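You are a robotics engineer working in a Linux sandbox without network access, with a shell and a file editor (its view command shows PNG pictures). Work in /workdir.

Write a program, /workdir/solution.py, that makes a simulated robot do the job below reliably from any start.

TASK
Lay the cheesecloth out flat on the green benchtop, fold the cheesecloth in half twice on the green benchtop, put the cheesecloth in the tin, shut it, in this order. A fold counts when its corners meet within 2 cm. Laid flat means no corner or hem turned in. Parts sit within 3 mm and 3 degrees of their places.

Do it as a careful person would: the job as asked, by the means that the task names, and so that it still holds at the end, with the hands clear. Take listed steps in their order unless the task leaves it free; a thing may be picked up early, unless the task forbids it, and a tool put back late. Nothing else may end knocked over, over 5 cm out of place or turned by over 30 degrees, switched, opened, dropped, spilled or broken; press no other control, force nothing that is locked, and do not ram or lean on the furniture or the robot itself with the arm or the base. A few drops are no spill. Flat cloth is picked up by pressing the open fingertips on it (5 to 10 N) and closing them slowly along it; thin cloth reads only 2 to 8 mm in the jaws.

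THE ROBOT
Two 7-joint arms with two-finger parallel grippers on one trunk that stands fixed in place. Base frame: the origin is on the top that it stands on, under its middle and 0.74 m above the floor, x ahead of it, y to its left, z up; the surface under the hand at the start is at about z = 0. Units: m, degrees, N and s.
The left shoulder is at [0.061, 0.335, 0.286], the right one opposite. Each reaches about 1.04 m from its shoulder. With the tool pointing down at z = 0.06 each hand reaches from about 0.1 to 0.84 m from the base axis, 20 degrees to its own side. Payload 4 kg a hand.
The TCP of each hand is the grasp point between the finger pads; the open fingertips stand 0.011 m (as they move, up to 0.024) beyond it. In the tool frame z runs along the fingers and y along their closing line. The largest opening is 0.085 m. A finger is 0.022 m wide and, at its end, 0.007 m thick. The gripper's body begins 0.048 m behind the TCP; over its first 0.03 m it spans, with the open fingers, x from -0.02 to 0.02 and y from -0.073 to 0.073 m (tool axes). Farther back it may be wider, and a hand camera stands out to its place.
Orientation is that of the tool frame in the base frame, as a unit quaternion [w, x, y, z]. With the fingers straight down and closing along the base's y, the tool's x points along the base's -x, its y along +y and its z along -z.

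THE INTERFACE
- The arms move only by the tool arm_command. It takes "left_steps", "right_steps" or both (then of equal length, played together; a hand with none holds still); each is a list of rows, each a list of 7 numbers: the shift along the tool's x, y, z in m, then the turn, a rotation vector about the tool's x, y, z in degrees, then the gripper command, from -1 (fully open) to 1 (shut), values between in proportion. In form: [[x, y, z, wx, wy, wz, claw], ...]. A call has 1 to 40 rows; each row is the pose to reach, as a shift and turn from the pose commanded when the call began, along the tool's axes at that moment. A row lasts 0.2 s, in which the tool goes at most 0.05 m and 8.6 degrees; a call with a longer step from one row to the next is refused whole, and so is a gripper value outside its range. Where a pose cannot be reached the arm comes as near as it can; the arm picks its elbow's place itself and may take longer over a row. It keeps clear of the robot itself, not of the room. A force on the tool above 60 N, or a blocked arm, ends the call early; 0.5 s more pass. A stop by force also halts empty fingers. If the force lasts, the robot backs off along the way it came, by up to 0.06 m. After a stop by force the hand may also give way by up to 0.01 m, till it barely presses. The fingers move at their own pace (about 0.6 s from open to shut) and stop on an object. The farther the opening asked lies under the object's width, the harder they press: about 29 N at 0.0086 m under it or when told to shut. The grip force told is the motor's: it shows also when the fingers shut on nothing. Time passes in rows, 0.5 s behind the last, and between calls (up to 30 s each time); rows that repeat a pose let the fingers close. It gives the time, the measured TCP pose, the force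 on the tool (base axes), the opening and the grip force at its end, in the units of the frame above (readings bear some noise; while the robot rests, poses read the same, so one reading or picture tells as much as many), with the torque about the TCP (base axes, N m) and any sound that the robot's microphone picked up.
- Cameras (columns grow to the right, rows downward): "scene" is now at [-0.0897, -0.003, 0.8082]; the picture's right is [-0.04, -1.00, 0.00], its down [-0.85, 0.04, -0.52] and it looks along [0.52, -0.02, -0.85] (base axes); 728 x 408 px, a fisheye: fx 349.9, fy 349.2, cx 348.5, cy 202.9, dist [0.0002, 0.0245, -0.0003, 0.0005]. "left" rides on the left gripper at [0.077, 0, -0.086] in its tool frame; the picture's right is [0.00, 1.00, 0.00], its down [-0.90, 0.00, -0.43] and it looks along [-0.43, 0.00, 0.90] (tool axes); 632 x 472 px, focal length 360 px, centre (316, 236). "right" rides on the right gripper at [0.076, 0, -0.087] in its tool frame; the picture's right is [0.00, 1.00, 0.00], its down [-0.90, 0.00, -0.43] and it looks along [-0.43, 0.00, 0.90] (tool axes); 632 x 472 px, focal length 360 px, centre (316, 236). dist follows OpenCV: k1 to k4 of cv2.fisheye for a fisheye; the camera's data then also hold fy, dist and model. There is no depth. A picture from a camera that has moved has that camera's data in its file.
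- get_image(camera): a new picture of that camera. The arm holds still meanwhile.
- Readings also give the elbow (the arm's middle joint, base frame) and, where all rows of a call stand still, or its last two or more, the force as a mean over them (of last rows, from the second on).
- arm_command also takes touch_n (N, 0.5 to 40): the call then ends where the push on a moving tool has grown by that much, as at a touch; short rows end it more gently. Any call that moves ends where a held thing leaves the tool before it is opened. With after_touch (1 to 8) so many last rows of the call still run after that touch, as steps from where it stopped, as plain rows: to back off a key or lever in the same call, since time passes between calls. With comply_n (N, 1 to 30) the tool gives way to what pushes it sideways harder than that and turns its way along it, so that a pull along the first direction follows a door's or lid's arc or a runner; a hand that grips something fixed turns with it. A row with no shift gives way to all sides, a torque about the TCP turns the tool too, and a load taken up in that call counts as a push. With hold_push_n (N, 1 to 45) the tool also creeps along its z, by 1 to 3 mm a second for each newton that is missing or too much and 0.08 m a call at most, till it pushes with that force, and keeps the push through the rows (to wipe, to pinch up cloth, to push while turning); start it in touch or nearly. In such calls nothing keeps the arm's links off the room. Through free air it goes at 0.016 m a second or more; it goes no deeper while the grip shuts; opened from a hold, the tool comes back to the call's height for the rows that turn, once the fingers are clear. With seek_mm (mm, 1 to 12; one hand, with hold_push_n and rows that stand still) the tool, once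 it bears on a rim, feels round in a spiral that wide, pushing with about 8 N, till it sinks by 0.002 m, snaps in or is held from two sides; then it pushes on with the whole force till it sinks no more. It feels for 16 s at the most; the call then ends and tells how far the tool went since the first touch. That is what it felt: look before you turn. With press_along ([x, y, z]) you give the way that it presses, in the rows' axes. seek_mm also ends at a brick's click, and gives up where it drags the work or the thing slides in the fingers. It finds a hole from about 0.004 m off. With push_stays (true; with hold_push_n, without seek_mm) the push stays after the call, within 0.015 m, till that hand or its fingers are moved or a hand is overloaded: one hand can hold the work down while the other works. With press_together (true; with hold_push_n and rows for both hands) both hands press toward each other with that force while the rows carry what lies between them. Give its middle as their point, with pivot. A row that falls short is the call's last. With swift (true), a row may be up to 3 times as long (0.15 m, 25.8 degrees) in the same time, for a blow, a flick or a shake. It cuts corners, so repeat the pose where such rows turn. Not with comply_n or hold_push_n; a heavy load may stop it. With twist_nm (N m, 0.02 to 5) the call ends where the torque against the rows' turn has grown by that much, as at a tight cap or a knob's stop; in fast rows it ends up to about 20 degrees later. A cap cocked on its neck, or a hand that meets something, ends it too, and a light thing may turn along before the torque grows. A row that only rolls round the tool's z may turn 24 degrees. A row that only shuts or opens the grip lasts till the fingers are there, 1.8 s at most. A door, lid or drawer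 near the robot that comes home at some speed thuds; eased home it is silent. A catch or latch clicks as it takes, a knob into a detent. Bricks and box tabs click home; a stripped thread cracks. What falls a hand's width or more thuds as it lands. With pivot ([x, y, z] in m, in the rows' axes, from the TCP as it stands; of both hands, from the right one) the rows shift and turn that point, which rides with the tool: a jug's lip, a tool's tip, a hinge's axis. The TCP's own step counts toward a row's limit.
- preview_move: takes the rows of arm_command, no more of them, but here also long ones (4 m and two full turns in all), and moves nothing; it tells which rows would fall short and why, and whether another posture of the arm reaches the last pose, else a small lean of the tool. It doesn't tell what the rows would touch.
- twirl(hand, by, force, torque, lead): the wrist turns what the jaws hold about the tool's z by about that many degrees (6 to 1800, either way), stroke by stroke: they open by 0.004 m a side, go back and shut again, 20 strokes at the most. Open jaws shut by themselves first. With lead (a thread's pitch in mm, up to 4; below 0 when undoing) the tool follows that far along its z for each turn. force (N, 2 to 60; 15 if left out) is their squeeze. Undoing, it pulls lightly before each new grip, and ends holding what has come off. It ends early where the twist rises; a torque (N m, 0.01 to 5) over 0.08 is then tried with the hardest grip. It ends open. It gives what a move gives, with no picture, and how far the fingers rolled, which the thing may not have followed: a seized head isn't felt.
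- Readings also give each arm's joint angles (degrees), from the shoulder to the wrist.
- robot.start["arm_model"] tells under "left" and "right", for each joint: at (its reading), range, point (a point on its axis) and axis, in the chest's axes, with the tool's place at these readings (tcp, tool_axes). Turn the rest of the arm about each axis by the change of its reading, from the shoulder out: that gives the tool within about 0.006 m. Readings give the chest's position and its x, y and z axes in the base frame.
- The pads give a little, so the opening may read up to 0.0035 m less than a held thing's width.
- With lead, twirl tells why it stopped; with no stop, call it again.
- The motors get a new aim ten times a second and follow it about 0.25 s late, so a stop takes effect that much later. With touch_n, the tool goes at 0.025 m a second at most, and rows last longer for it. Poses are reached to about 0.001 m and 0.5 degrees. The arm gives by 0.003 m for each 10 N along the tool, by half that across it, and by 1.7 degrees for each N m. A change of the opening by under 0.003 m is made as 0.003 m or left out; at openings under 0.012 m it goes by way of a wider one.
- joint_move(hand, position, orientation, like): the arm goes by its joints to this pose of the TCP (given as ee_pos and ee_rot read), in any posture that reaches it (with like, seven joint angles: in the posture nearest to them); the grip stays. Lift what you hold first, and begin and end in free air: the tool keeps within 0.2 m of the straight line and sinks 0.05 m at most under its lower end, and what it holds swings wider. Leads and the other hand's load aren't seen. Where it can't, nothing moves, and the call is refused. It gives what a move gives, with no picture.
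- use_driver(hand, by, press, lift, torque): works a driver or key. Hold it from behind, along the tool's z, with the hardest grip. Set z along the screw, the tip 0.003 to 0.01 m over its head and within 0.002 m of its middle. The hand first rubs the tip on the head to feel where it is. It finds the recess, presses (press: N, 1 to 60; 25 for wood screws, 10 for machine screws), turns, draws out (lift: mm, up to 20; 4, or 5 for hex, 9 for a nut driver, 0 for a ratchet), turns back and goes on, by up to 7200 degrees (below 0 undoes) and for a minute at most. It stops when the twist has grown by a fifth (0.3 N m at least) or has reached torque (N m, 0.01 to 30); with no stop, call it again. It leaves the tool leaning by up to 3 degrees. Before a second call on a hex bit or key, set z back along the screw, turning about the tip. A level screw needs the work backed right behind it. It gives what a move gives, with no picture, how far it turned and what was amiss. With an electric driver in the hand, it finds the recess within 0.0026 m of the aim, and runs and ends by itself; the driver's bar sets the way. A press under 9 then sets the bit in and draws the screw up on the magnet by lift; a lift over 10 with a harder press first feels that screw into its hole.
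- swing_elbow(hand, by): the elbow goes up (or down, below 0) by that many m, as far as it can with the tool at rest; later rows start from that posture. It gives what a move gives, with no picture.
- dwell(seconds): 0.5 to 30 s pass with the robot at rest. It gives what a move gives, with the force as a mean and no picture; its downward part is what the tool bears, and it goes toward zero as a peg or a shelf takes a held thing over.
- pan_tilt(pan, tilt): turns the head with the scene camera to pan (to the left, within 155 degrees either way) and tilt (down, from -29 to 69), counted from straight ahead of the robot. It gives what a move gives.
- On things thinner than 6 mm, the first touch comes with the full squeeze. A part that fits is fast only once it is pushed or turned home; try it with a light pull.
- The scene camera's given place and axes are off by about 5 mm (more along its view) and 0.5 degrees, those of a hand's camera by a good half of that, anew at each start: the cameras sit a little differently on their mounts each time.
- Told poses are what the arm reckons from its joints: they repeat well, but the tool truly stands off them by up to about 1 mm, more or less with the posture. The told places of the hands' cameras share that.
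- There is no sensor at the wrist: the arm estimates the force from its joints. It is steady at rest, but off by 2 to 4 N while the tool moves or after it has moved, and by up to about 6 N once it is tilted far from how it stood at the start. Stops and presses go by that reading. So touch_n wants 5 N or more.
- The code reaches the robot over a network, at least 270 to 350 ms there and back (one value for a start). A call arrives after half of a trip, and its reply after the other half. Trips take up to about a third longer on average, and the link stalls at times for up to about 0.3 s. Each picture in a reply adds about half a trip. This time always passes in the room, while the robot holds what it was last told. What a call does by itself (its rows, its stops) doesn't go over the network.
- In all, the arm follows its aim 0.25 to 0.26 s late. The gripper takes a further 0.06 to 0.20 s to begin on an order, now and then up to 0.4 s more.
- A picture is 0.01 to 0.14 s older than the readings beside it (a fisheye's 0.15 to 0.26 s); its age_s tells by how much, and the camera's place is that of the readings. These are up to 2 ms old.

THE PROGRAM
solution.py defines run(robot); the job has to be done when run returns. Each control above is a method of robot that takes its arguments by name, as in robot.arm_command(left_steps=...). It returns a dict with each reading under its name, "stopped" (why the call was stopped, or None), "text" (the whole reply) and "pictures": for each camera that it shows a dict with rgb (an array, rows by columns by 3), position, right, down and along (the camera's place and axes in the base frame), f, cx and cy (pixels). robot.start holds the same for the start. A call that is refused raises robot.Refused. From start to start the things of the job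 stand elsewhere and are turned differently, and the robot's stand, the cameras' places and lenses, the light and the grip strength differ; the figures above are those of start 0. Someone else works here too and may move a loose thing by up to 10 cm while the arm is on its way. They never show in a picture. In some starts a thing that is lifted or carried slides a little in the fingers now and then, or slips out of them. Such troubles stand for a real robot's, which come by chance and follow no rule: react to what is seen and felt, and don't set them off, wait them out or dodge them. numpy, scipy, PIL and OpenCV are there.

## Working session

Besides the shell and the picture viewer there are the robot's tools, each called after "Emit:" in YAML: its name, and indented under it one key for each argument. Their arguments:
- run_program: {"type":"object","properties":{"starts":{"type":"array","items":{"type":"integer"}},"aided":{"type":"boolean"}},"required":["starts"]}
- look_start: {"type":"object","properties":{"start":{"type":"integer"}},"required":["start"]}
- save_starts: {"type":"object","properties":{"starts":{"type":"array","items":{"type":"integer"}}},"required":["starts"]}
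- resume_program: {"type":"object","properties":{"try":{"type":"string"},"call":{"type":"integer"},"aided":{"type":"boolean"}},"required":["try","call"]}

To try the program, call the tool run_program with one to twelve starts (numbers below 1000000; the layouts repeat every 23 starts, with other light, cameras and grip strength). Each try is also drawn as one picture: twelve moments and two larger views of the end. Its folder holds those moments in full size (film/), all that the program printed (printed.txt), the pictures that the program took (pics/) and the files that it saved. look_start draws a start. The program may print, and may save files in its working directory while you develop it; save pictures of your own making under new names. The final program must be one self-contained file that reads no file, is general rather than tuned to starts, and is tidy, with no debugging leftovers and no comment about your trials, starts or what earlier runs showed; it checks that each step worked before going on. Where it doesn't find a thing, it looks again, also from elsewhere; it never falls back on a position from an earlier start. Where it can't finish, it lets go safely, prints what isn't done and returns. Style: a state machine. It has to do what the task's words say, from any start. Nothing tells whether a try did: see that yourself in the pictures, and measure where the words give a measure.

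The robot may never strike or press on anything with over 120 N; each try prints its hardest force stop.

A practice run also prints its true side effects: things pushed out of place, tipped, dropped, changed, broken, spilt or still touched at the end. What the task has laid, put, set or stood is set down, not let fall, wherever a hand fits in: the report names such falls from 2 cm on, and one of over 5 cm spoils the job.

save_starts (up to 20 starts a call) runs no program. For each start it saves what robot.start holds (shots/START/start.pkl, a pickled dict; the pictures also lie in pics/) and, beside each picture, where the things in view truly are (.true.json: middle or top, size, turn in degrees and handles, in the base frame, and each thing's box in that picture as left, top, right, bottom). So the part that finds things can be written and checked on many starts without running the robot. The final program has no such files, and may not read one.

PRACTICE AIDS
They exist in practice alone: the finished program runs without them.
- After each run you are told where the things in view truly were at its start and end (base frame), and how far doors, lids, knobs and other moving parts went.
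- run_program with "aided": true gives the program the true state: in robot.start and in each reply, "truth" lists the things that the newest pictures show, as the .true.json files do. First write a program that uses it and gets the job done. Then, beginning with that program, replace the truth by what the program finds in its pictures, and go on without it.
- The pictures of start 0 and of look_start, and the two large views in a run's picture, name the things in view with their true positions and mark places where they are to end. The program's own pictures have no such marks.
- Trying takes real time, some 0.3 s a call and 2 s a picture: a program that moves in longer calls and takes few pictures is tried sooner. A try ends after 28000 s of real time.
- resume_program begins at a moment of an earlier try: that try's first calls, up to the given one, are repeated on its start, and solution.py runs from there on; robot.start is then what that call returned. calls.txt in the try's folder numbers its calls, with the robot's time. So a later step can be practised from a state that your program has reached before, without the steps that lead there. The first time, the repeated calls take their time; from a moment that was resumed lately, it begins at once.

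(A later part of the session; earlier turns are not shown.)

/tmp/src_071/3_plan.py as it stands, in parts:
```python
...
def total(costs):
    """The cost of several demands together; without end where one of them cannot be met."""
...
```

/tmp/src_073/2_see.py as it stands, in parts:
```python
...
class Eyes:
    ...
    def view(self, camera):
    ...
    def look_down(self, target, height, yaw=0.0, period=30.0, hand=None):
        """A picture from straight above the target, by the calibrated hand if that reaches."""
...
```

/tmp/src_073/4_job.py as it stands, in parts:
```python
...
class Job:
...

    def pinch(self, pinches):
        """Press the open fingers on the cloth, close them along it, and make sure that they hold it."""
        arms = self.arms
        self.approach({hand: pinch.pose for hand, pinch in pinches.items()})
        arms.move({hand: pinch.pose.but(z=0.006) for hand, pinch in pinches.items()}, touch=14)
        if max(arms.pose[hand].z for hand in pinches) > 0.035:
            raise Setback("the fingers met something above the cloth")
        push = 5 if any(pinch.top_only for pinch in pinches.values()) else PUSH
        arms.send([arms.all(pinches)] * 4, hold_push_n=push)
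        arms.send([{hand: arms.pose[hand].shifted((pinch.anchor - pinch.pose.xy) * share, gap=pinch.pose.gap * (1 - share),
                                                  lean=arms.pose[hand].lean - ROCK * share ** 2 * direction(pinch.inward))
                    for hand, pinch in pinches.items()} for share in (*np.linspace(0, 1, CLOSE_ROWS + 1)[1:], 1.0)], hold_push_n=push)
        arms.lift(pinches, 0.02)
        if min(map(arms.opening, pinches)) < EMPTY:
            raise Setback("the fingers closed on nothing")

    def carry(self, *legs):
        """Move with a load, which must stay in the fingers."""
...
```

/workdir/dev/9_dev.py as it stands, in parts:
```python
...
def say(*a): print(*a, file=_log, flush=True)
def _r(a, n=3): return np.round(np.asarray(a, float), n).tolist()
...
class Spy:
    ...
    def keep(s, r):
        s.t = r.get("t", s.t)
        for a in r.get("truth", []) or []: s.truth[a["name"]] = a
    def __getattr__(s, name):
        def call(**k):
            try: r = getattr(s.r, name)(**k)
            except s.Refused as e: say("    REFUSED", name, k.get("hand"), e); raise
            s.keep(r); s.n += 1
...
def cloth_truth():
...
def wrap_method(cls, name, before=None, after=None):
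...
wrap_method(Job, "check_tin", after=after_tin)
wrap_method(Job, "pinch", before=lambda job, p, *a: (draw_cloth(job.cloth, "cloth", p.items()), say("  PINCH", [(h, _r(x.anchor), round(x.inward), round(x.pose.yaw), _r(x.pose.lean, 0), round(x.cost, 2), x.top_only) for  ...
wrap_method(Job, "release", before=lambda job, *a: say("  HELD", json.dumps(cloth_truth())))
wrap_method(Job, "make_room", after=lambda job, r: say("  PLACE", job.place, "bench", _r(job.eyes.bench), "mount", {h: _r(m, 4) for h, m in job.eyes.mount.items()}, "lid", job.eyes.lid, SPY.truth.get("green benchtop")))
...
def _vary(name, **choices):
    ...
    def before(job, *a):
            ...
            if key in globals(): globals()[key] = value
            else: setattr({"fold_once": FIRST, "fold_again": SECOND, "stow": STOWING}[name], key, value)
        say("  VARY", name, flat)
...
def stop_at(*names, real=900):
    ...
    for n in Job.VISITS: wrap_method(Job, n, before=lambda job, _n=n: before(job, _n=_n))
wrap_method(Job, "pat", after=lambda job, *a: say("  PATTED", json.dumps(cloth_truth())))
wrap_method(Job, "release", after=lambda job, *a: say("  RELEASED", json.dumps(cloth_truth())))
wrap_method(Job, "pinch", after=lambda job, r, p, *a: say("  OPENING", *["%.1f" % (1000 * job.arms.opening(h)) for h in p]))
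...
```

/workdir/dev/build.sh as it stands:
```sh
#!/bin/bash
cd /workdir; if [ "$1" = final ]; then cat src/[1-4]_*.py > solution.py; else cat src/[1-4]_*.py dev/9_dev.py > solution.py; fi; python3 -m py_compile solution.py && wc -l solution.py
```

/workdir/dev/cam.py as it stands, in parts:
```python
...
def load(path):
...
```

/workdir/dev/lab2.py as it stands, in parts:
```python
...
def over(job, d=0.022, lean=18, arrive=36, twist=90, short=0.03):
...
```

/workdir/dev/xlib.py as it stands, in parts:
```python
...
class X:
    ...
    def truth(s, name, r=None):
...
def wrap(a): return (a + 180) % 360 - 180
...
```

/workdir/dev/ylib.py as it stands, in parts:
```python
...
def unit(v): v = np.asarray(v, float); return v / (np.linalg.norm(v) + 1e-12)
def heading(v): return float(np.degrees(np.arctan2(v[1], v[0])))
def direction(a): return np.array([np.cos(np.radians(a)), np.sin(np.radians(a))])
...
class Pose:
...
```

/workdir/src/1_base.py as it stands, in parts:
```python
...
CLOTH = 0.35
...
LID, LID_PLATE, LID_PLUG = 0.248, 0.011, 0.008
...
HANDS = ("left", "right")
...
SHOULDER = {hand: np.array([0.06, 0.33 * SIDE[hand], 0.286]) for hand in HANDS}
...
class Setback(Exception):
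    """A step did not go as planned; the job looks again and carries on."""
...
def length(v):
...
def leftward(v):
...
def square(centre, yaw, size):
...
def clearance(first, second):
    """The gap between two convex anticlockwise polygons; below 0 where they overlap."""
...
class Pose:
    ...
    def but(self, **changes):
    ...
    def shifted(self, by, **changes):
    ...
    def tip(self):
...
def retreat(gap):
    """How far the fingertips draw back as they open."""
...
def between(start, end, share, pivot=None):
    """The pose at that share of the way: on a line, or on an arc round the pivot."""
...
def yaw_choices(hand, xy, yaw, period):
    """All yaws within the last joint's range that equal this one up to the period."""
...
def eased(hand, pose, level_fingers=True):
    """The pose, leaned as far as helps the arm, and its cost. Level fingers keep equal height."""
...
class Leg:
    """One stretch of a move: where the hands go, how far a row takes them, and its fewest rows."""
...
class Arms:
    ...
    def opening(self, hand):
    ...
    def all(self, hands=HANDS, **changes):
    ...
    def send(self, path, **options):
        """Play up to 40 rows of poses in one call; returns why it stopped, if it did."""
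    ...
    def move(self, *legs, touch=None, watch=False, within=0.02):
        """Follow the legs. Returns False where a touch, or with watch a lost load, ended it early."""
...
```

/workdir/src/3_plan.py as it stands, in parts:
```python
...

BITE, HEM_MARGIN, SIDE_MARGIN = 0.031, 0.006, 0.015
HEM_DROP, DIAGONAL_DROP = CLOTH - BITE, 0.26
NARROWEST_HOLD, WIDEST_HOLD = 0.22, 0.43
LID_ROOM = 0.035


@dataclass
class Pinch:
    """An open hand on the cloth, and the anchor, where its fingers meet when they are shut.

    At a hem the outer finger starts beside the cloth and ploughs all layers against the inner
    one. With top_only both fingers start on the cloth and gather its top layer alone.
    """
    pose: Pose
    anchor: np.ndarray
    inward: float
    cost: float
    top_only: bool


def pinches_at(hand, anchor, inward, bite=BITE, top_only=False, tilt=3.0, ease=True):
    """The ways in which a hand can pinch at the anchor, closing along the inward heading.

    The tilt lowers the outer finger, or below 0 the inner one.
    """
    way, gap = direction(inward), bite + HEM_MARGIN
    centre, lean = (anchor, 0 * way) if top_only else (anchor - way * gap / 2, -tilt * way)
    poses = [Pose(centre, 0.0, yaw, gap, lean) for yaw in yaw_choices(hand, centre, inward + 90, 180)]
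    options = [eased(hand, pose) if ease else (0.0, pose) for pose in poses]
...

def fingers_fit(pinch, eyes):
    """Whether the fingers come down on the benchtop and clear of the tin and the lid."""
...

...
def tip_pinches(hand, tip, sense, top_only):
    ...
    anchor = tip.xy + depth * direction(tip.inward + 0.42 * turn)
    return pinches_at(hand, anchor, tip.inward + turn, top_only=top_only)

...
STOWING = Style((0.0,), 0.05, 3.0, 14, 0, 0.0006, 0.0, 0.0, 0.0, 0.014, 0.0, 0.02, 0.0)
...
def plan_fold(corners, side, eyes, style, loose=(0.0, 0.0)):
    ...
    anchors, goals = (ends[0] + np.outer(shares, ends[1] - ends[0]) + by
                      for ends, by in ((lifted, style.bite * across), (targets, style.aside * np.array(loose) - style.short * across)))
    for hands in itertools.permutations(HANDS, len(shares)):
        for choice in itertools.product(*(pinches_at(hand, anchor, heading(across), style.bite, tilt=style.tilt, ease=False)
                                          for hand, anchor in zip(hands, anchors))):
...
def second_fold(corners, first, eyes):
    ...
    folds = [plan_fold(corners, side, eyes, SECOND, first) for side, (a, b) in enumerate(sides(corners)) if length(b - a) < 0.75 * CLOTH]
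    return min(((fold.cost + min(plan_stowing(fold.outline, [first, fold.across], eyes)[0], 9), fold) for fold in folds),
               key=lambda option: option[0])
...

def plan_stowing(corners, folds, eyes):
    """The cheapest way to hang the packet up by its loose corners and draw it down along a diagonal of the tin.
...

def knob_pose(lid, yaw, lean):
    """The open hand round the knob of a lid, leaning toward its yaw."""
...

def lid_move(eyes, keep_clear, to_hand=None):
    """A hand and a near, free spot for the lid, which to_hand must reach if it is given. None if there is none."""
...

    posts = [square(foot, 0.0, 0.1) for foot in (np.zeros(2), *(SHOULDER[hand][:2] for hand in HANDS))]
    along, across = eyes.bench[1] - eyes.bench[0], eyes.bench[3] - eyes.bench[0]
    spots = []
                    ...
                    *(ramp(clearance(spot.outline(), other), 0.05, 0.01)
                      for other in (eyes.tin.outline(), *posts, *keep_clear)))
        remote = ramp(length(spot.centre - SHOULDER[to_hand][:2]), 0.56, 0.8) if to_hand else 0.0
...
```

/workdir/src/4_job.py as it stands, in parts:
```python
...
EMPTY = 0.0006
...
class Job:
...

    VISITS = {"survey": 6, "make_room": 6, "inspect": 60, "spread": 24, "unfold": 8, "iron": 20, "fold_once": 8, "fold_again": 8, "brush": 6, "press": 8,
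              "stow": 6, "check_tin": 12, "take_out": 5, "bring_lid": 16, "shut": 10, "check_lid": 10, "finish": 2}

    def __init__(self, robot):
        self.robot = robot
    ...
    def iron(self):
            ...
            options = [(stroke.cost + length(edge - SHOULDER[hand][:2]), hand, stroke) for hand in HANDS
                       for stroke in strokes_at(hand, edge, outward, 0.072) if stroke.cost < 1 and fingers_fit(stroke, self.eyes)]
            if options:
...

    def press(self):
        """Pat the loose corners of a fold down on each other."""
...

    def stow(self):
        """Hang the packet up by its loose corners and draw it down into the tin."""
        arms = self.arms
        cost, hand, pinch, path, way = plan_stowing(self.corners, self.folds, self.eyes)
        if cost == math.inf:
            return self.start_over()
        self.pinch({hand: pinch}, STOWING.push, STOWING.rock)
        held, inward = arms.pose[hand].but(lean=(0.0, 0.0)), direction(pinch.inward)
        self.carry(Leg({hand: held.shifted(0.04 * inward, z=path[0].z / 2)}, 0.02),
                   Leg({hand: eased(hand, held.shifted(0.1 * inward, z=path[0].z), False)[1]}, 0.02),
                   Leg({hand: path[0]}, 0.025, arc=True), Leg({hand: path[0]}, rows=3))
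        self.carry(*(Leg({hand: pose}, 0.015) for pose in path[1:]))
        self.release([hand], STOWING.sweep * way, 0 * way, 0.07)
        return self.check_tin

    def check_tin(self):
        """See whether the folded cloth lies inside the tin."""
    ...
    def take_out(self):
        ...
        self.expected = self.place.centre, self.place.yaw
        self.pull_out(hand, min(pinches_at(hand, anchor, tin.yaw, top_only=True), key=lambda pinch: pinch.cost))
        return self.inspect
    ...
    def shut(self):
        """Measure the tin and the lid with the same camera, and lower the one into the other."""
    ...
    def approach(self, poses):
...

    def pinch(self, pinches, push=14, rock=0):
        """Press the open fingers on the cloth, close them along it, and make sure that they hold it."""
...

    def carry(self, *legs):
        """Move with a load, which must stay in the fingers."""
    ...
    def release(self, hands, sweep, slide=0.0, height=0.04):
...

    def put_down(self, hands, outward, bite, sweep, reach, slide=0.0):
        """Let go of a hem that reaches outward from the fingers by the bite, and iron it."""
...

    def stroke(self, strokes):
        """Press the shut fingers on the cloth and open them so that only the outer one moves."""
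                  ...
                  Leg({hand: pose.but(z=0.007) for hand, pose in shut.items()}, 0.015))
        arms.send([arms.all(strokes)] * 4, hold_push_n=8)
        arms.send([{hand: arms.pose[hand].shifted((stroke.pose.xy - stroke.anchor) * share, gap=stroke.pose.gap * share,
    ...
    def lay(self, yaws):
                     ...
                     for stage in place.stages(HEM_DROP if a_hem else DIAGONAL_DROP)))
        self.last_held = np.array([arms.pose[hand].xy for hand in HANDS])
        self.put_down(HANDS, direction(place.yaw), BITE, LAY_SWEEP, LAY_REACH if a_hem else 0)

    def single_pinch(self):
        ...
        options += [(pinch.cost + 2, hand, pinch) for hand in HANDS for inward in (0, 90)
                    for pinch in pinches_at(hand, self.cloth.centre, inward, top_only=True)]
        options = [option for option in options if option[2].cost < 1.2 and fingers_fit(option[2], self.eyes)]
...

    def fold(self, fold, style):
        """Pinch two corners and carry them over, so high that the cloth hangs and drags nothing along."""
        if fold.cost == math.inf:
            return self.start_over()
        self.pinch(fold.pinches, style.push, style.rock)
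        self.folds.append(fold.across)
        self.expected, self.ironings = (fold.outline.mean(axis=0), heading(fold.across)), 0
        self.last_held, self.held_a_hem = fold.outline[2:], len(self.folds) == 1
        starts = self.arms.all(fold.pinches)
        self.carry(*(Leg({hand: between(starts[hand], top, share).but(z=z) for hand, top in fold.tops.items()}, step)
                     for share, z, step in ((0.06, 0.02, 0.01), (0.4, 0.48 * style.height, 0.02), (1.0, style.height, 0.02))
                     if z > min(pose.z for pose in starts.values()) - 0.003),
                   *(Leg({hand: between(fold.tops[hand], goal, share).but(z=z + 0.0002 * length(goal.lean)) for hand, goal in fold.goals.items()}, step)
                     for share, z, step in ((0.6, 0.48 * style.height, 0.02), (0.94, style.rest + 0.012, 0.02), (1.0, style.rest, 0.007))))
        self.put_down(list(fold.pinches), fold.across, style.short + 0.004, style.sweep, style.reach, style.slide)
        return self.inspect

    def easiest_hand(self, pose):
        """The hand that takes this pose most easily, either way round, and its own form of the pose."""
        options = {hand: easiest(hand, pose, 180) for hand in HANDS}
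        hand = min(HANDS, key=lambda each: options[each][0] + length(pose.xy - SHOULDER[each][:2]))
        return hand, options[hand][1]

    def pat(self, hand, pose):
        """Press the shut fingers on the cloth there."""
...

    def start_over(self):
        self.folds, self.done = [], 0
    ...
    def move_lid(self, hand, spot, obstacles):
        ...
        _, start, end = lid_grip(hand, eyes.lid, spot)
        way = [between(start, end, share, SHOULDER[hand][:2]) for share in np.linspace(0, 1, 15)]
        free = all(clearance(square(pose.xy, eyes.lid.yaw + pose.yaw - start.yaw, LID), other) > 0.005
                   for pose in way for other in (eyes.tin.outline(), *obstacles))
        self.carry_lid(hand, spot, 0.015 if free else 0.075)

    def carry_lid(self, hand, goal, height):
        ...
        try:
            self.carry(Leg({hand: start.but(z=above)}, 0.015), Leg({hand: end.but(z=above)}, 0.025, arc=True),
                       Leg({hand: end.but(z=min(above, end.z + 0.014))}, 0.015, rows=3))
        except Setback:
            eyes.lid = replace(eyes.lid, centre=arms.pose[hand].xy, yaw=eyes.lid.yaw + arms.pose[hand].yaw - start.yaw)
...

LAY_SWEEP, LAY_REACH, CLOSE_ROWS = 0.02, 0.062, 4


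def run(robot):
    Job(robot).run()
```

```bash
cd /workdir; cp -r src /tmp/src_085; python3 - <<'E'
import re
p='/workdir/src/3_plan.py'; s=open(p).read()
a=s.index('BITE, HEM_MARGIN'); b=s.index('def fingers_fit')
s=s[:a]+'''BITE, SIDE_MARGIN = 0.031, 0.015
HEM_DROP, DIAGONAL_DROP = CLOTH - BITE, 0.26
NARROWEST_HOLD, WIDEST_HOLD = 0.22, 0.43
LID_ROOM = 0.035


@dataclass
class Grip:
    """How the fingers gather cloth.

    At a hem the inner finger lands on the cloth by the bite, and the outer one beside it by the margin.
    The tilt lowers the outer finger, which ploughs all layers against the inner one, and the hand
    rocks further that way as the fingers near each other. Without a margin both land on the cloth.
    """
    bite: float
    margin: float
    tilt: float
    rock: float
    push: float


TOP_LAYER = Grip(0.037, 0.0, 0.0, 0.0, 5)
HEM = Grip(BITE, 0.006, 3.0, 0.0, 14)
DOUBLE_HEM = Grip(0.035, 0.009, 2.4, 5.6, 22)
CREASE = Grip(0.04, 0.009, 3.1, 4.9, 16)
STROKE = Grip(0.062, 0.006, -1.5, 0.0, 8)


@dataclass
class Pinch:
    """An open hand on the cloth, and the anchor, where its fingers meet when they are shut."""
    pose: Pose
    anchor: np.ndarray
    inward: float
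    cost: float
    grip: Grip

    def closing(self, start, share):
        """The pose at that share of the closing, from the pose in which the hand has come to bear."""
        gap, rock = self.pose.gap * (1 - share), self.grip.rock * min(1.0, share / 0.7) ** 1.5
        rise = 0.8 * (retreat(self.pose.gap) - retreat(gap)) if self.grip.rock else 0.0
        return start.shifted((self.anchor - self.pose.xy) * share, gap=gap, z=start.z + rise,
                             lean=start.lean - rock * direction(self.inward))

    def untilted(self):
        return np.add(self.pose.lean, self.grip.tilt * direction(self.inward))


def pinches_at(hand, anchor, inward, grip, ease=True):
    """The ways in which a hand can pinch at the anchor, closing along the inward heading."""
    way, gap = direction(inward), grip.bite + grip.margin
    centre = anchor - way * gap / 2 if grip.margin else anchor
    poses = [Pose(centre, 0.0, yaw, gap, -grip.tilt * way) for yaw in yaw_choices(hand, centre, inward + 90, 180)]
    options = [eased(hand, pose) if ease else (0.0, pose) for pose in poses]
    return [Pinch(pose, anchor, inward, cost, grip) for cost, pose in options]


def strokes_at(hand, edge, outward, reach):
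    """The ways to iron up to an edge: a pinch in reverse, whose inner finger pins the cloth."""
    return pinches_at(hand, edge - reach * direction(outward), outward + 180, replace(STROKE, bite=reach))


'''+s[b:]
s=s.replace("return pinches_at(hand, anchor, tip.inward + turn, top_only=top_only)","return pinches_at(hand, anchor, tip.inward + turn, TOP_LAYER if top_only else HEM)")
a=s.index('@dataclass\nclass Style'); b=s.index('@dataclass\nclass Fold')
s=s[:a]+'''@dataclass
class Style:
    """How a hem is folded over.

    The hands take it at these shares of its length and carry it on an arc of that height. They come to rest
    short of the opposite hem and aside toward the loose edge, slide on while they open, and sweep on from there.
    """
    shares: tuple
    grip: Grip
    height: float
    rest: float
    short: float
    aside: float
    slide: float
    sweep: float


FIRST = Style((0.06, 0.94), replace(HEM, bite=0.026), 0.165, 0.010, 0.016, 0.0, 0.0175, 0.0)
SECOND = Style((0.47,), DOUBLE_HEM, 0.1, 0.011, 0.03, 0.004, 0.0, 0.035)


'''+s[b:]
s=s.replace("for ends, by in ((lifted, style.bite * across)","for ends, by in ((lifted, style.grip.bite * across)")
s=s.replace("pinches_at(hand, anchor, heading(across), style.bite, tilt=style.tilt, ease=False)","pinches_at(hand, anchor, heading(across), style.grip, ease=False)")
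s=s.replace("min(plan_stowing(fold.outline, [first, fold.across], eyes)[0], 9)","min(plan_stowing(fold.outline, fold.across, eyes)[0], 9)")
a=s.index('def plan_stowing'); b=s.index('def knob_pose')
s=s[:a]+'''def plan_stowing(corners, across, eyes):
    """The cheapest way to hang the packet up by the crease of its last fold and draw it in over the rim of the tin.

    Returns the cost, the hand, the pinch, the poses on the way down, and the direction in which they lead.
    """
    a, b = sorted(corners, key=lambda point: point @ across)[:2]
    inward = heading(leftward(b - a) * np.sign(leftward(b - a) @ across))
    drop, end = CLOTH / 2 - CREASE.bite, CLOTH / 4 - CREASE.bite + 0.012
    stages = ((-0.15, drop + 0.085), (-0.15, drop + 0.03), (-0.115, drop + 0.025), (-0.04, drop - 0.01),
              (end - 0.035, 0.08), (end - 0.005, 0.035), (end, 0.012))
    options = [(math.inf, None, None, None, None)]
    for hand, k in itertools.product(HANDS, range(4)):
        way = direction(eyes.tin.yaw + 90 * k)
        turn = wrap(heading(-way) - inward)
        for pinch in pinches_at(hand, (a + b) / 2 + CREASE.bite * direction(inward), inward, CREASE):
            if pinch.cost < 1 and fingers_fit(pinch, eyes) and length(eyes.tin.centre - SHOULDER[hand][:2]) < 0.8:
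                path = [eased(hand, Pose(eyes.tin.centre + ahead * way, z, pinch.pose.yaw + turn, 0.0), z < 0.05)
                        for ahead, z in stages]
                cost = total([pinch.cost, max(cost for cost, _ in path)]) + abs(turn) / 500
                options.append((cost, hand, pinch, [pose for _, pose in path], way))
    return min(options, key=lambda option: option[0])


'''+s[b:]
s=s.replace('''def lid_move(eyes''','''def lid_way(hand, lid, start, end):
    """The poses between two grips on the lid, each with the lid's outline: an arc that gives way to the posts."""
    way = []
    for share in np.linspace(0, 1, 11):
        pose = between(start, end, share, SHOULDER[hand][:2])
        outline = square(pose.xy, lid.yaw + pose.yaw - start.yaw, LID)
        by = next(by for by in np.arange(0, 0.5, 0.01)
                  if share in (0, 1) or all(clearance(outline + (by, 0), post) > 0.01 for post in POSTS))
        way.append((pose.shifted((by, 0)), outline + (by, 0)))
    return way


def lid_move(eyes''')
s=s.replace('''    posts = [square(foot, 0.0, 0.1) for foot in (np.zeros(2), *(SHOULDER[hand][:2] for hand in HANDS))]
''','')
s=s.replace("(eyes.tin.outline(), *posts, *keep_clear)","(eyes.tin.outline(), *POSTS, *keep_clear)")
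s=s.replace("LID_ROOM = 0.035\n","LID_ROOM = 0.035\nPOSTS = [square(foot, 0.0, 0.1) for foot in (np.zeros(2), *(SHOULDER[hand][:2] for hand in HANDS))]\n")
open(p,'w').write(s)
E
sed -n 36,52p runs/072_start3/log.txt | cut -c1-260; grep PLACE runs/072_start3/log.txt | cut -c1-500; cat shots/3/pics/000_scene.true.json | head -c 1500
```

```text
  BOX tin left [0.6251, 0.396] z 0.0471 tilt 0.00 ('err', [0.1, 0.0], -0.02, 'true', [0.625, 0.396, 0.023], 0)
STATE make_room t=73.7 real=60
    #30 t=83.2 rows=23   ('l', [0.198, -0.132, 0.33], [-0.0, -1.0, 1.0], 0.0851, [53, 20, -20]) ('r', [0.404, -0.491, 0.245], [3.0, 1.0, 1.0], 0.0851, [-34, 14, -12])
    #31 get_image {'camera': 'left'}
  BOX lid left [0.1689, -0.1724] z 0.0110 tilt 0.00 ('err', [-0.1, -0.4], 0.53, 'true', [0.169, -0.172, 0.022], 0)
    #32 t=86.6 rows=9   ('l', [0.169, -0.172, 0.154], [-0.0, -1.0, 1.0], 0.0752, [75, 36, -4])
    #33 t=88.0 rows=2   ('l', [0.168, -0.173, 0.082], [-0.0, -2.0, -1.0], 0.0752, [75, 42, -4])
    #34 t=90.7 rows=2 {'touch_n': 14}  ('l', [0.169, -0.172, 0.04], [-1.0, -0.0, 1.0], 0.0752, [75, 46, -4])
    #35 t=92.8 rows=3   ('l', [0.169, -0.172, 0.04], [0.0, 1.0, 1.0], 0.0357, [76, 46, -4])
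    #36 t=99.0 rows=24  stopped in row 9 (left hand): the arm was blocked (hand on something o ('l', [0.105, -0.171, 0.06], [1.0, 1.0, 0.0], 0.0357, [55, 86, -97])
PRINT make_room: a move was stopped: stopped in row 9 (left hand): the arm was blocked (hand on something outside); the commanded pose is now the measured one
    #37 t=100.0 rows=1   ('l', [0.105, -0.171, 0.06], [1.0, -1.0, 0.0], 0.0357, [55, 86, -97])
    #38 t=101.9 rows=1 {'touch_n': 14} stopped in row 1 (left hand): the force on the tool changed by as much ('l', [0.107, -0.169, 0.047], [1.0, 2.0, -1.0], 0.0363, [54, 86, -94])
    #39 t=103.3 rows=2   ('l', [0.105, -0.172, 0.047], [-1.0, -0.0, -0.0], 0.0667, [55, 86, -94])
    #40 t=104.7 rows=3   ('l', [0.104, -0.17, 0.154], [-0.0, -1.0, 2.0], 0.0667, [55, 68, -89])
STATE survey t=104.7 real=85
    #41 t=107.7 rows=7   ('l', [0.104, -0.17, 0.154], [-0.0, -1.0, 1.0], 0.0667, [55, 68, -89]) ('r', [0.222, -0.674, 0.244], [2.0, 3.0, 0.0], 0.0851, [-62, 14, 4])
{"time_s": 0.0, "things": [{"name": "cheesecloth", "centre": [0.419, 0.119, 0.02], "corners": [[0.542, 0.102, 0.014], [0.472, 0.219, 0.04], [0.312, 0.106, 0.014], [0.395, -0.003, 0.001]], "top_z": 0.066, "own_corners": [[0.321, 0.127, 0.001], [0.421, 0.192, 0.001], [0.472, 0.219, 0.04], [0.395, -0.003, 0.001]], "lies_open": 0.26, "box": [282, 91, 367, 165]}, {"name": "green benchtop", "top": [0.304, 0.191, 0.0], "size": [1.28, 0.68], "yaw": -135.0}, {"name": "cloth tin", "top": [0.625, 0.396, 0.004], "size": [0.238, 0.238], "yaw": -166.0}, {"name": "tin", "centre": [0.625, 0.396, 0.023], "size": [0.244, 0.244, 0.045], "yaw": -166.0, "tilt": 0, "foot_top_z": [0.0, 0.045], "box": [200, 31, 286, 109]}, {"name": "blue tin lid", "centre": [0.193, -0.098, 0.022], "size": [0.248, 0.248, 0.043], "yaw": 140.0, "tilt":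 0, "foot_top_z": [0.0, 0.043], "box": [331, 150, 468, 283]}]}
```

View /workdir/shots/3/pics/000_scene.png

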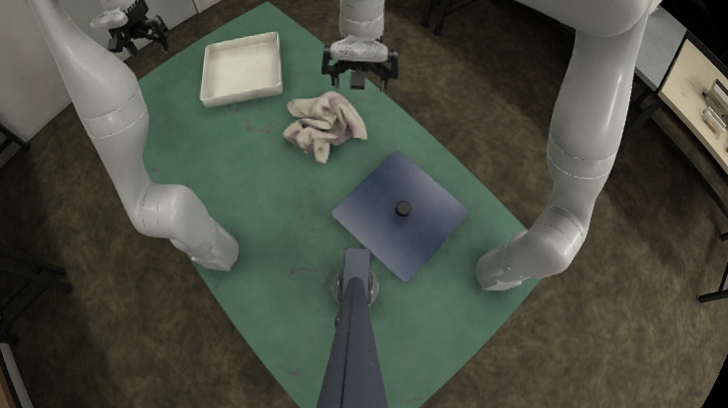

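```bash
cd /workdir; python3 - <<'E'
p='/workdir/src/3_plan.py'; s=open(p).read()
s=s.replace('''POSTS = [square(foot, 0.0, 0.1) for foot in (np.zeros(2), *(SHOULDER[hand][:2] for hand in HANDS))]
''','''# The feet of the trunk and of the arms, and the space behind them
POSTS = [square(np.zeros(2), 0.0, 0.1), *(square(SHOULDER[hand][:2], 0.0, 0.1) for hand in HANDS),
         square(np.array([-0.38, 0.0]), 0.0, 0.76)]
''')
open(p,'w').write(s)

p='/workdir/src/4_job.py'; s=open(p).read()
def cut(s, a, b, new):
    i=s.index(a); j=s.index(b, i); return s[:i]+new+s[j:]
s=cut(s,'    VISITS = {','    def __init__','''    VISITS = {"survey": 14, "make_room": 10, "inspect": 120, "spread": 50, "unfold": 8, "iron": 30, "fold_once": 12,
              "fold_again": 14, "brush": 10, "stow": 8, "check_tin": 16, "take_out": 6, "bring_lid": 16, "shut": 10,
              "check_lid": 10, "finish": 2}

''')
s=cut(s,'    def press(self):','    def check_tin','''    def stow(self):
        """Hang the packet up by the crease of its last fold and draw it down into the tin."""
        cost, hand, pinch, path, way = plan_stowing(self.corners, self.folds[-1], self.eyes)
        if cost == math.inf:
            return self.start_over()
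        self.pinch({hand: pinch})
        held, inward = self.arms.pose[hand].but(lean=pinch.untilted()), direction(pinch.inward)
        hanging = eased(hand, held.shifted(0.06 * inward, z=path[0].z, lean=(0.0, 0.0)), False)[1]
        self.carry(Leg({hand: held.shifted(0.01 * inward, z=0.06)}, 0.015), Leg({hand: hanging}, 0.02),
                   Leg({hand: path[0]}, 0.025, arc=True), Leg({hand: path[0]}, rows=2))
        self.carry(*(Leg({hand: pose}, 0.015) for pose in path[1:]))
        self.release([hand], 0.015 * way, height=0.07)
        return self.check_tin

''')
s=s.replace("pinches_at(hand, anchor, tin.yaw, top_only=True)","pinches_at(hand, anchor, tin.yaw, TOP_LAYER)")
s=s.replace("pinches_at(hand, self.cloth.centre, inward, top_only=True)","pinches_at(hand, self.cloth.centre, inward, TOP_LAYER)")
s=s.replace("strokes_at(hand, edge, outward, 0.072)","strokes_at(hand, edge, outward, 0.072)")
s=cut(s,'    def pinch(self','    def carry(self','''    def pinch(self, pinches):
        """Press the open fingers on the cloth, close them along it, and make sure that they hold it."""
        arms = self.arms
        grip = min((pinch.grip for pinch in pinches.values()), key=lambda grip: grip.push)
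        self.approach({hand: pinch.pose for hand, pinch in pinches.items()})
        arms.move({hand: pinch.pose.but(z=0.001 if grip.rock else 0.006) for hand, pinch in pinches.items()}, touch=14)
        if max(arms.pose[hand].z for hand in pinches) > 0.035:
            raise Setback("the fingers met something above the cloth")
        arms.send([arms.all(pinches)] * (5 if grip.rock else 4), hold_push_n=grip.push)
        arms.send([{hand: pinch.closing(arms.pose[hand], share) for hand, pinch in pinches.items()}
                   for share in (*np.linspace(0, 1, 9 if grip.rock else 5)[1:], 1.0)], hold_push_n=grip.push)
        arms.move(Leg({hand: arms.pose[hand].but(z=arms.pose[hand].z + 0.02, lean=pinch.untilted() if grip.rock else arms.pose[hand].lean)
                       for hand, pinch in pinches.items()}, 0.01 if grip.rock else 0.04), within=1.0)
        if min(map(arms.opening, pinches)) < EMPTY:
            raise Setback("the fingers closed on nothing")

''')
s=cut(s,'    def put_down(self','    def stroke(self','''    def smooth_hem(self, holds, outward):
        """Iron the pleats out of the hem that the hands have just let go of at these poses."""
        strokes = {}
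        for hand, pose in holds.items():
            options = strokes_at(hand, pose.xy + (BITE + 0.004) * outward, heading(outward), STROKE.bite)
            stroke = min(options, key=lambda option: abs(option.pose.yaw - pose.yaw))
            if abs(stroke.pose.yaw - pose.yaw) < 45 and stroke.cost < 1 and fingers_fit(stroke, self.eyes):
                strokes[hand] = stroke
        if strokes:
            self.stroke(strokes)

''')
s=s.replace("hold_push_n=8)","hold_push_n=STROKE.push)")
s=s.replace('''        self.last_held = np.array([arms.pose[hand].xy for hand in HANDS])
        self.put_down(HANDS, direction(place.yaw), BITE, LAY_SWEEP, LAY_REACH if a_hem else 0)
''','''        holds = arms.all()
        self.last_held = np.array([pose.xy for pose in holds.values()])
        self.release(HANDS, 0.02 * direction(place.yaw))
        if a_hem:
            self.smooth_hem(holds, direction(place.yaw))
''')
s=cut(s,'    def fold(self','    def easiest_hand','''    def fold(self, fold, style):
        """Pinch a hem and carry it over, so high that the cloth hangs and drags nothing along."""
        if fold.cost == math.inf:
            return self.start_over()
        self.pinch(fold.pinches)
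        self.folds.append(fold.across)
        self.expected, self.ironings = (fold.outline.mean(axis=0), heading(fold.across)), 0
        self.last_held, self.held_a_hem = fold.outline[2:], len(self.folds) == 1
        starts = self.arms.all(fold.pinches)
        self.carry(*(Leg({hand: between(starts[hand], top, share).but(z=z) for hand, top in fold.tops.items()}, 0.02)
                     for share, z in ((0.35, 0.48 * style.height), (1.0, style.height))))
        self.peek(fold)
        self.carry(*(Leg({hand: between(fold.tops[hand], goal, share).but(z=z + 0.0002 * length(goal.lean))
                          for hand, goal in fold.goals.items()}, step)
                     for share, z, step in ((0.6, 0.48 * style.height, 0.02), (0.94, style.rest + 0.012, 0.02), (1.0, style.rest, 0.007))))
        self.release(list(fold.pinches), style.sweep * fold.across, style.slide * fold.across)
        return self.inspect

    def peek(self, fold):
        pass

''')
s=cut(s,'    def pat(self','    def start_over','')
s=cut(s,'        way = [between(start, end, share, SHOULDER[hand][:2])','        self.carry_lid(hand, spot','''        free = all(clearance(outline, other) > 0.005 for _, outline in lid_way(hand, eyes.lid, start, end)
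                   for other in (eyes.tin.outline(), *obstacles))
''')
s=s.replace('''            self.carry(Leg({hand: start.but(z=above)}, 0.015), Leg({hand: end.but(z=above)}, 0.025, arc=True),
''','''            self.carry(Leg({hand: start.but(z=above)}, 0.015),
                       *(Leg({hand: pose.but(z=above)}, 0.025) for pose, _ in lid_way(hand, eyes.lid, start, end)[1:]),
''')
s=s.replace('''LAY_SWEEP, LAY_REACH, CLOSE_ROWS = 0.02, 0.062, 4


''','')
open(p,'w').write(s)

p='/workdir/dev/9_dev.py'; s=open(p).read()
s=s.replace("x.top_only)","x.grip is TOP_LAYER)")
s=s.replace('''wrap_method(Job, "pat", after=lambda job, *a: say("  PATTED", json.dumps(cloth_truth())))\n''','''def _peek(job, fold):
    if len(fold.pinches) == 1:
        (hand, p), = fold.pinches.items(); job.eyes.view(hand)
        say("  PEEK", SPY.n, hand, json.dumps(dict(anchor=_r(p.anchor, 4), inward=p.inward, gap=p.pose.gap, opening=job.arms.opening(hand), folds=len(job.folds), mount=_r(job.eyes.mount.get(hand, np.zeros(6)), 5))), json.dumps(cloth_truth()))
wrap_method(Job, "peek", before=_peek)
''')
s=s.replace('''wrap_method(Job, "release", before=lambda job, *a: say''','''wrap_method(Job, "release", before=lambda job, *a, **k: say''').replace('''wrap_method(Job, "release", after=lambda job, *a: say''','''wrap_method(Job, "release", after=lambda job, *a, **k: say''')
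s=s.replace('''        for a in r.get("truth", []) or []: s.truth[a["name"]] = a
''','''        for a in r.get("truth", []) or []:
            old = s.truth.get(a["name"])
            if old and a["name"] == "tin" and length(np.subtract(old["centre"], a["centre"])) > 0.0025: say("  TINMOVED", old["centre"], a["centre"])
            s.truth[a["name"]] = a
''')
s=s.replace('''            else: setattr({"fold_once": FIRST, "fold_again": SECOND, "stow": STOWING}[name], key, value)''','''            else:
                o = {"fold_once": FIRST, "fold_again": SECOND, "stow": CREASE}[name]
                setattr(o.grip if key in Grip.__annotations__ and name != "stow" else o, key, value)''')
open(p,'w').write(s)
E
grep -n "held_a_hem" src/4_job.py; grep -n "top_only\|HEM_MARGIN\|STOW\|SIDE_MARGIN" src/*.py; sed -n '/def extra_view/,$p' dev/9_dev.py
```

```text
27:        self.last_held, self.held_a_hem = None, False
131:            known = (-1.0 if self.held_a_hem else 1.5) if was_held(start) and was_held(end) else 0.0
136:                return layered and self.held_a_hem
140:        self.expected, self.last_held, self.held_a_hem = (self.place.centre, self.place.yaw), None, False
399:        self.last_held, self.held_a_hem = fold.outline[2:], len(self.folds) == 1
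src/3_plan.py:5:BITE, SIDE_MARGIN = 0.031, 0.015
src/3_plan.py:135:            spots = {hand: self.point(CLOTH / 2 - BITE - back, SIDE[hand] * (CLOTH / 2 - SIDE_MARGIN)) for hand in HANDS}
src/3_plan.py:166:def tip_pinches(hand, tip, sense, top_only):
src/3_plan.py:169:    depth = 0.05 if top_only else 0.035 + 0.015 * ramp(tip.opening, 70, 40)
src/3_plan.py:171:    return pinches_at(hand, anchor, tip.inward + turn, TOP_LAYER if top_only else HEM)
src/3_plan.py:183:def best_hem_grip(cloth, place, eyes, bias, top_only):
src/3_plan.py:186:    bias(start, end) adds to the doubt about two tips, and top_only(tip) tells how to pinch one.
src/3_plan.py:190:    light = [top_only(tip) for tip in tips]
src/4_job.py:134:        def top_only(tip):
src/4_job.py:139:        grip = best_hem_grip(self.cloth, self.place, self.eyes, bias, top_only)
def extra_view(job):
    """A second picture from over the closed side, for the checks."""
    if job.folds and job.cloth and job.cloth.area < 0.075:
        first = SPY.n
        with suppress(Setback):
            job.eyes.look_down(job.cloth.centre - 0.11 * unit(sum(job.folds)), 0.40, heading(job.folds[-1]) + (0 if len(job.folds) == 1 else 45), 180.0)
            say("  PAIR", first, SPY.n, json.dumps([_r(f) for f in job.folds]), json.dumps(cloth_truth()))
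```

```bash
cd /workdir; cat > dev/variant.py <<'E'
stop_at(real=1750)
def _extra(job, r):
    if job.folds and job.cloth and job.cloth.area < 0.075 and r in (job.fold_again, job.stow, job.brush):
        with suppress(Setback):
            first = SPY.n
            if len(job.folds) == 2:
                corner = max(job.corners, key=lambda q: q @ sum(job.folds))
                job.eyes.look_down(corner - 0.04 * unit(sum(job.folds)), 0.22, heading(job.folds[-1]), 90.0)
                say("  PAIR", first, SPY.n, json.dumps([_r(f) for f in job.folds]), json.dumps(cloth_truth()))
wrap_method(Job, "inspect", after=_extra)
E
dev/build.sh; python3 - <<'E'
import pickle,glob,numpy as np,cv2
ims=[]
for r in ('084_start0','084_start1','084_start2','084_start4'):
    fs=sorted(glob.glob('/workdir/runs/%s/c*.pkl'%r))
    row=[]
    for n in (0,1,2):
        c=[pickle.load(open(f,'rb')) for f in fs]; c=[x for x in c if len(x['folds'])==n and (n or x['truth']['lies_open']>0.96)]
        if not c: row.append(np.zeros((420,420,3),np.uint8)); continue
        v=np.float32(c[0]['values']); im=np.dstack([v[...,2]+v[...,0]-v[...,1],v[...,2]+v[...,0],v[...,2]])[150:570,150:570]
        m=v[150:570,150:570,2]>0.6; med=np.median(im[m],axis=0); row.append(np.uint8(np.clip(150+(im-med)*350,0,255)))
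    ims.append(np.vstack(row))
cv2.imwrite('/tmp/m.png',np.hstack(ims))
E
ls runs | grep 084
```

```text
1918 solution.py
084_start0
084_start11
084_start13
084_start14
084_start16
084_start18
084_start2
084_start20
084_start3
084_start4
084_start5
084_start8
```

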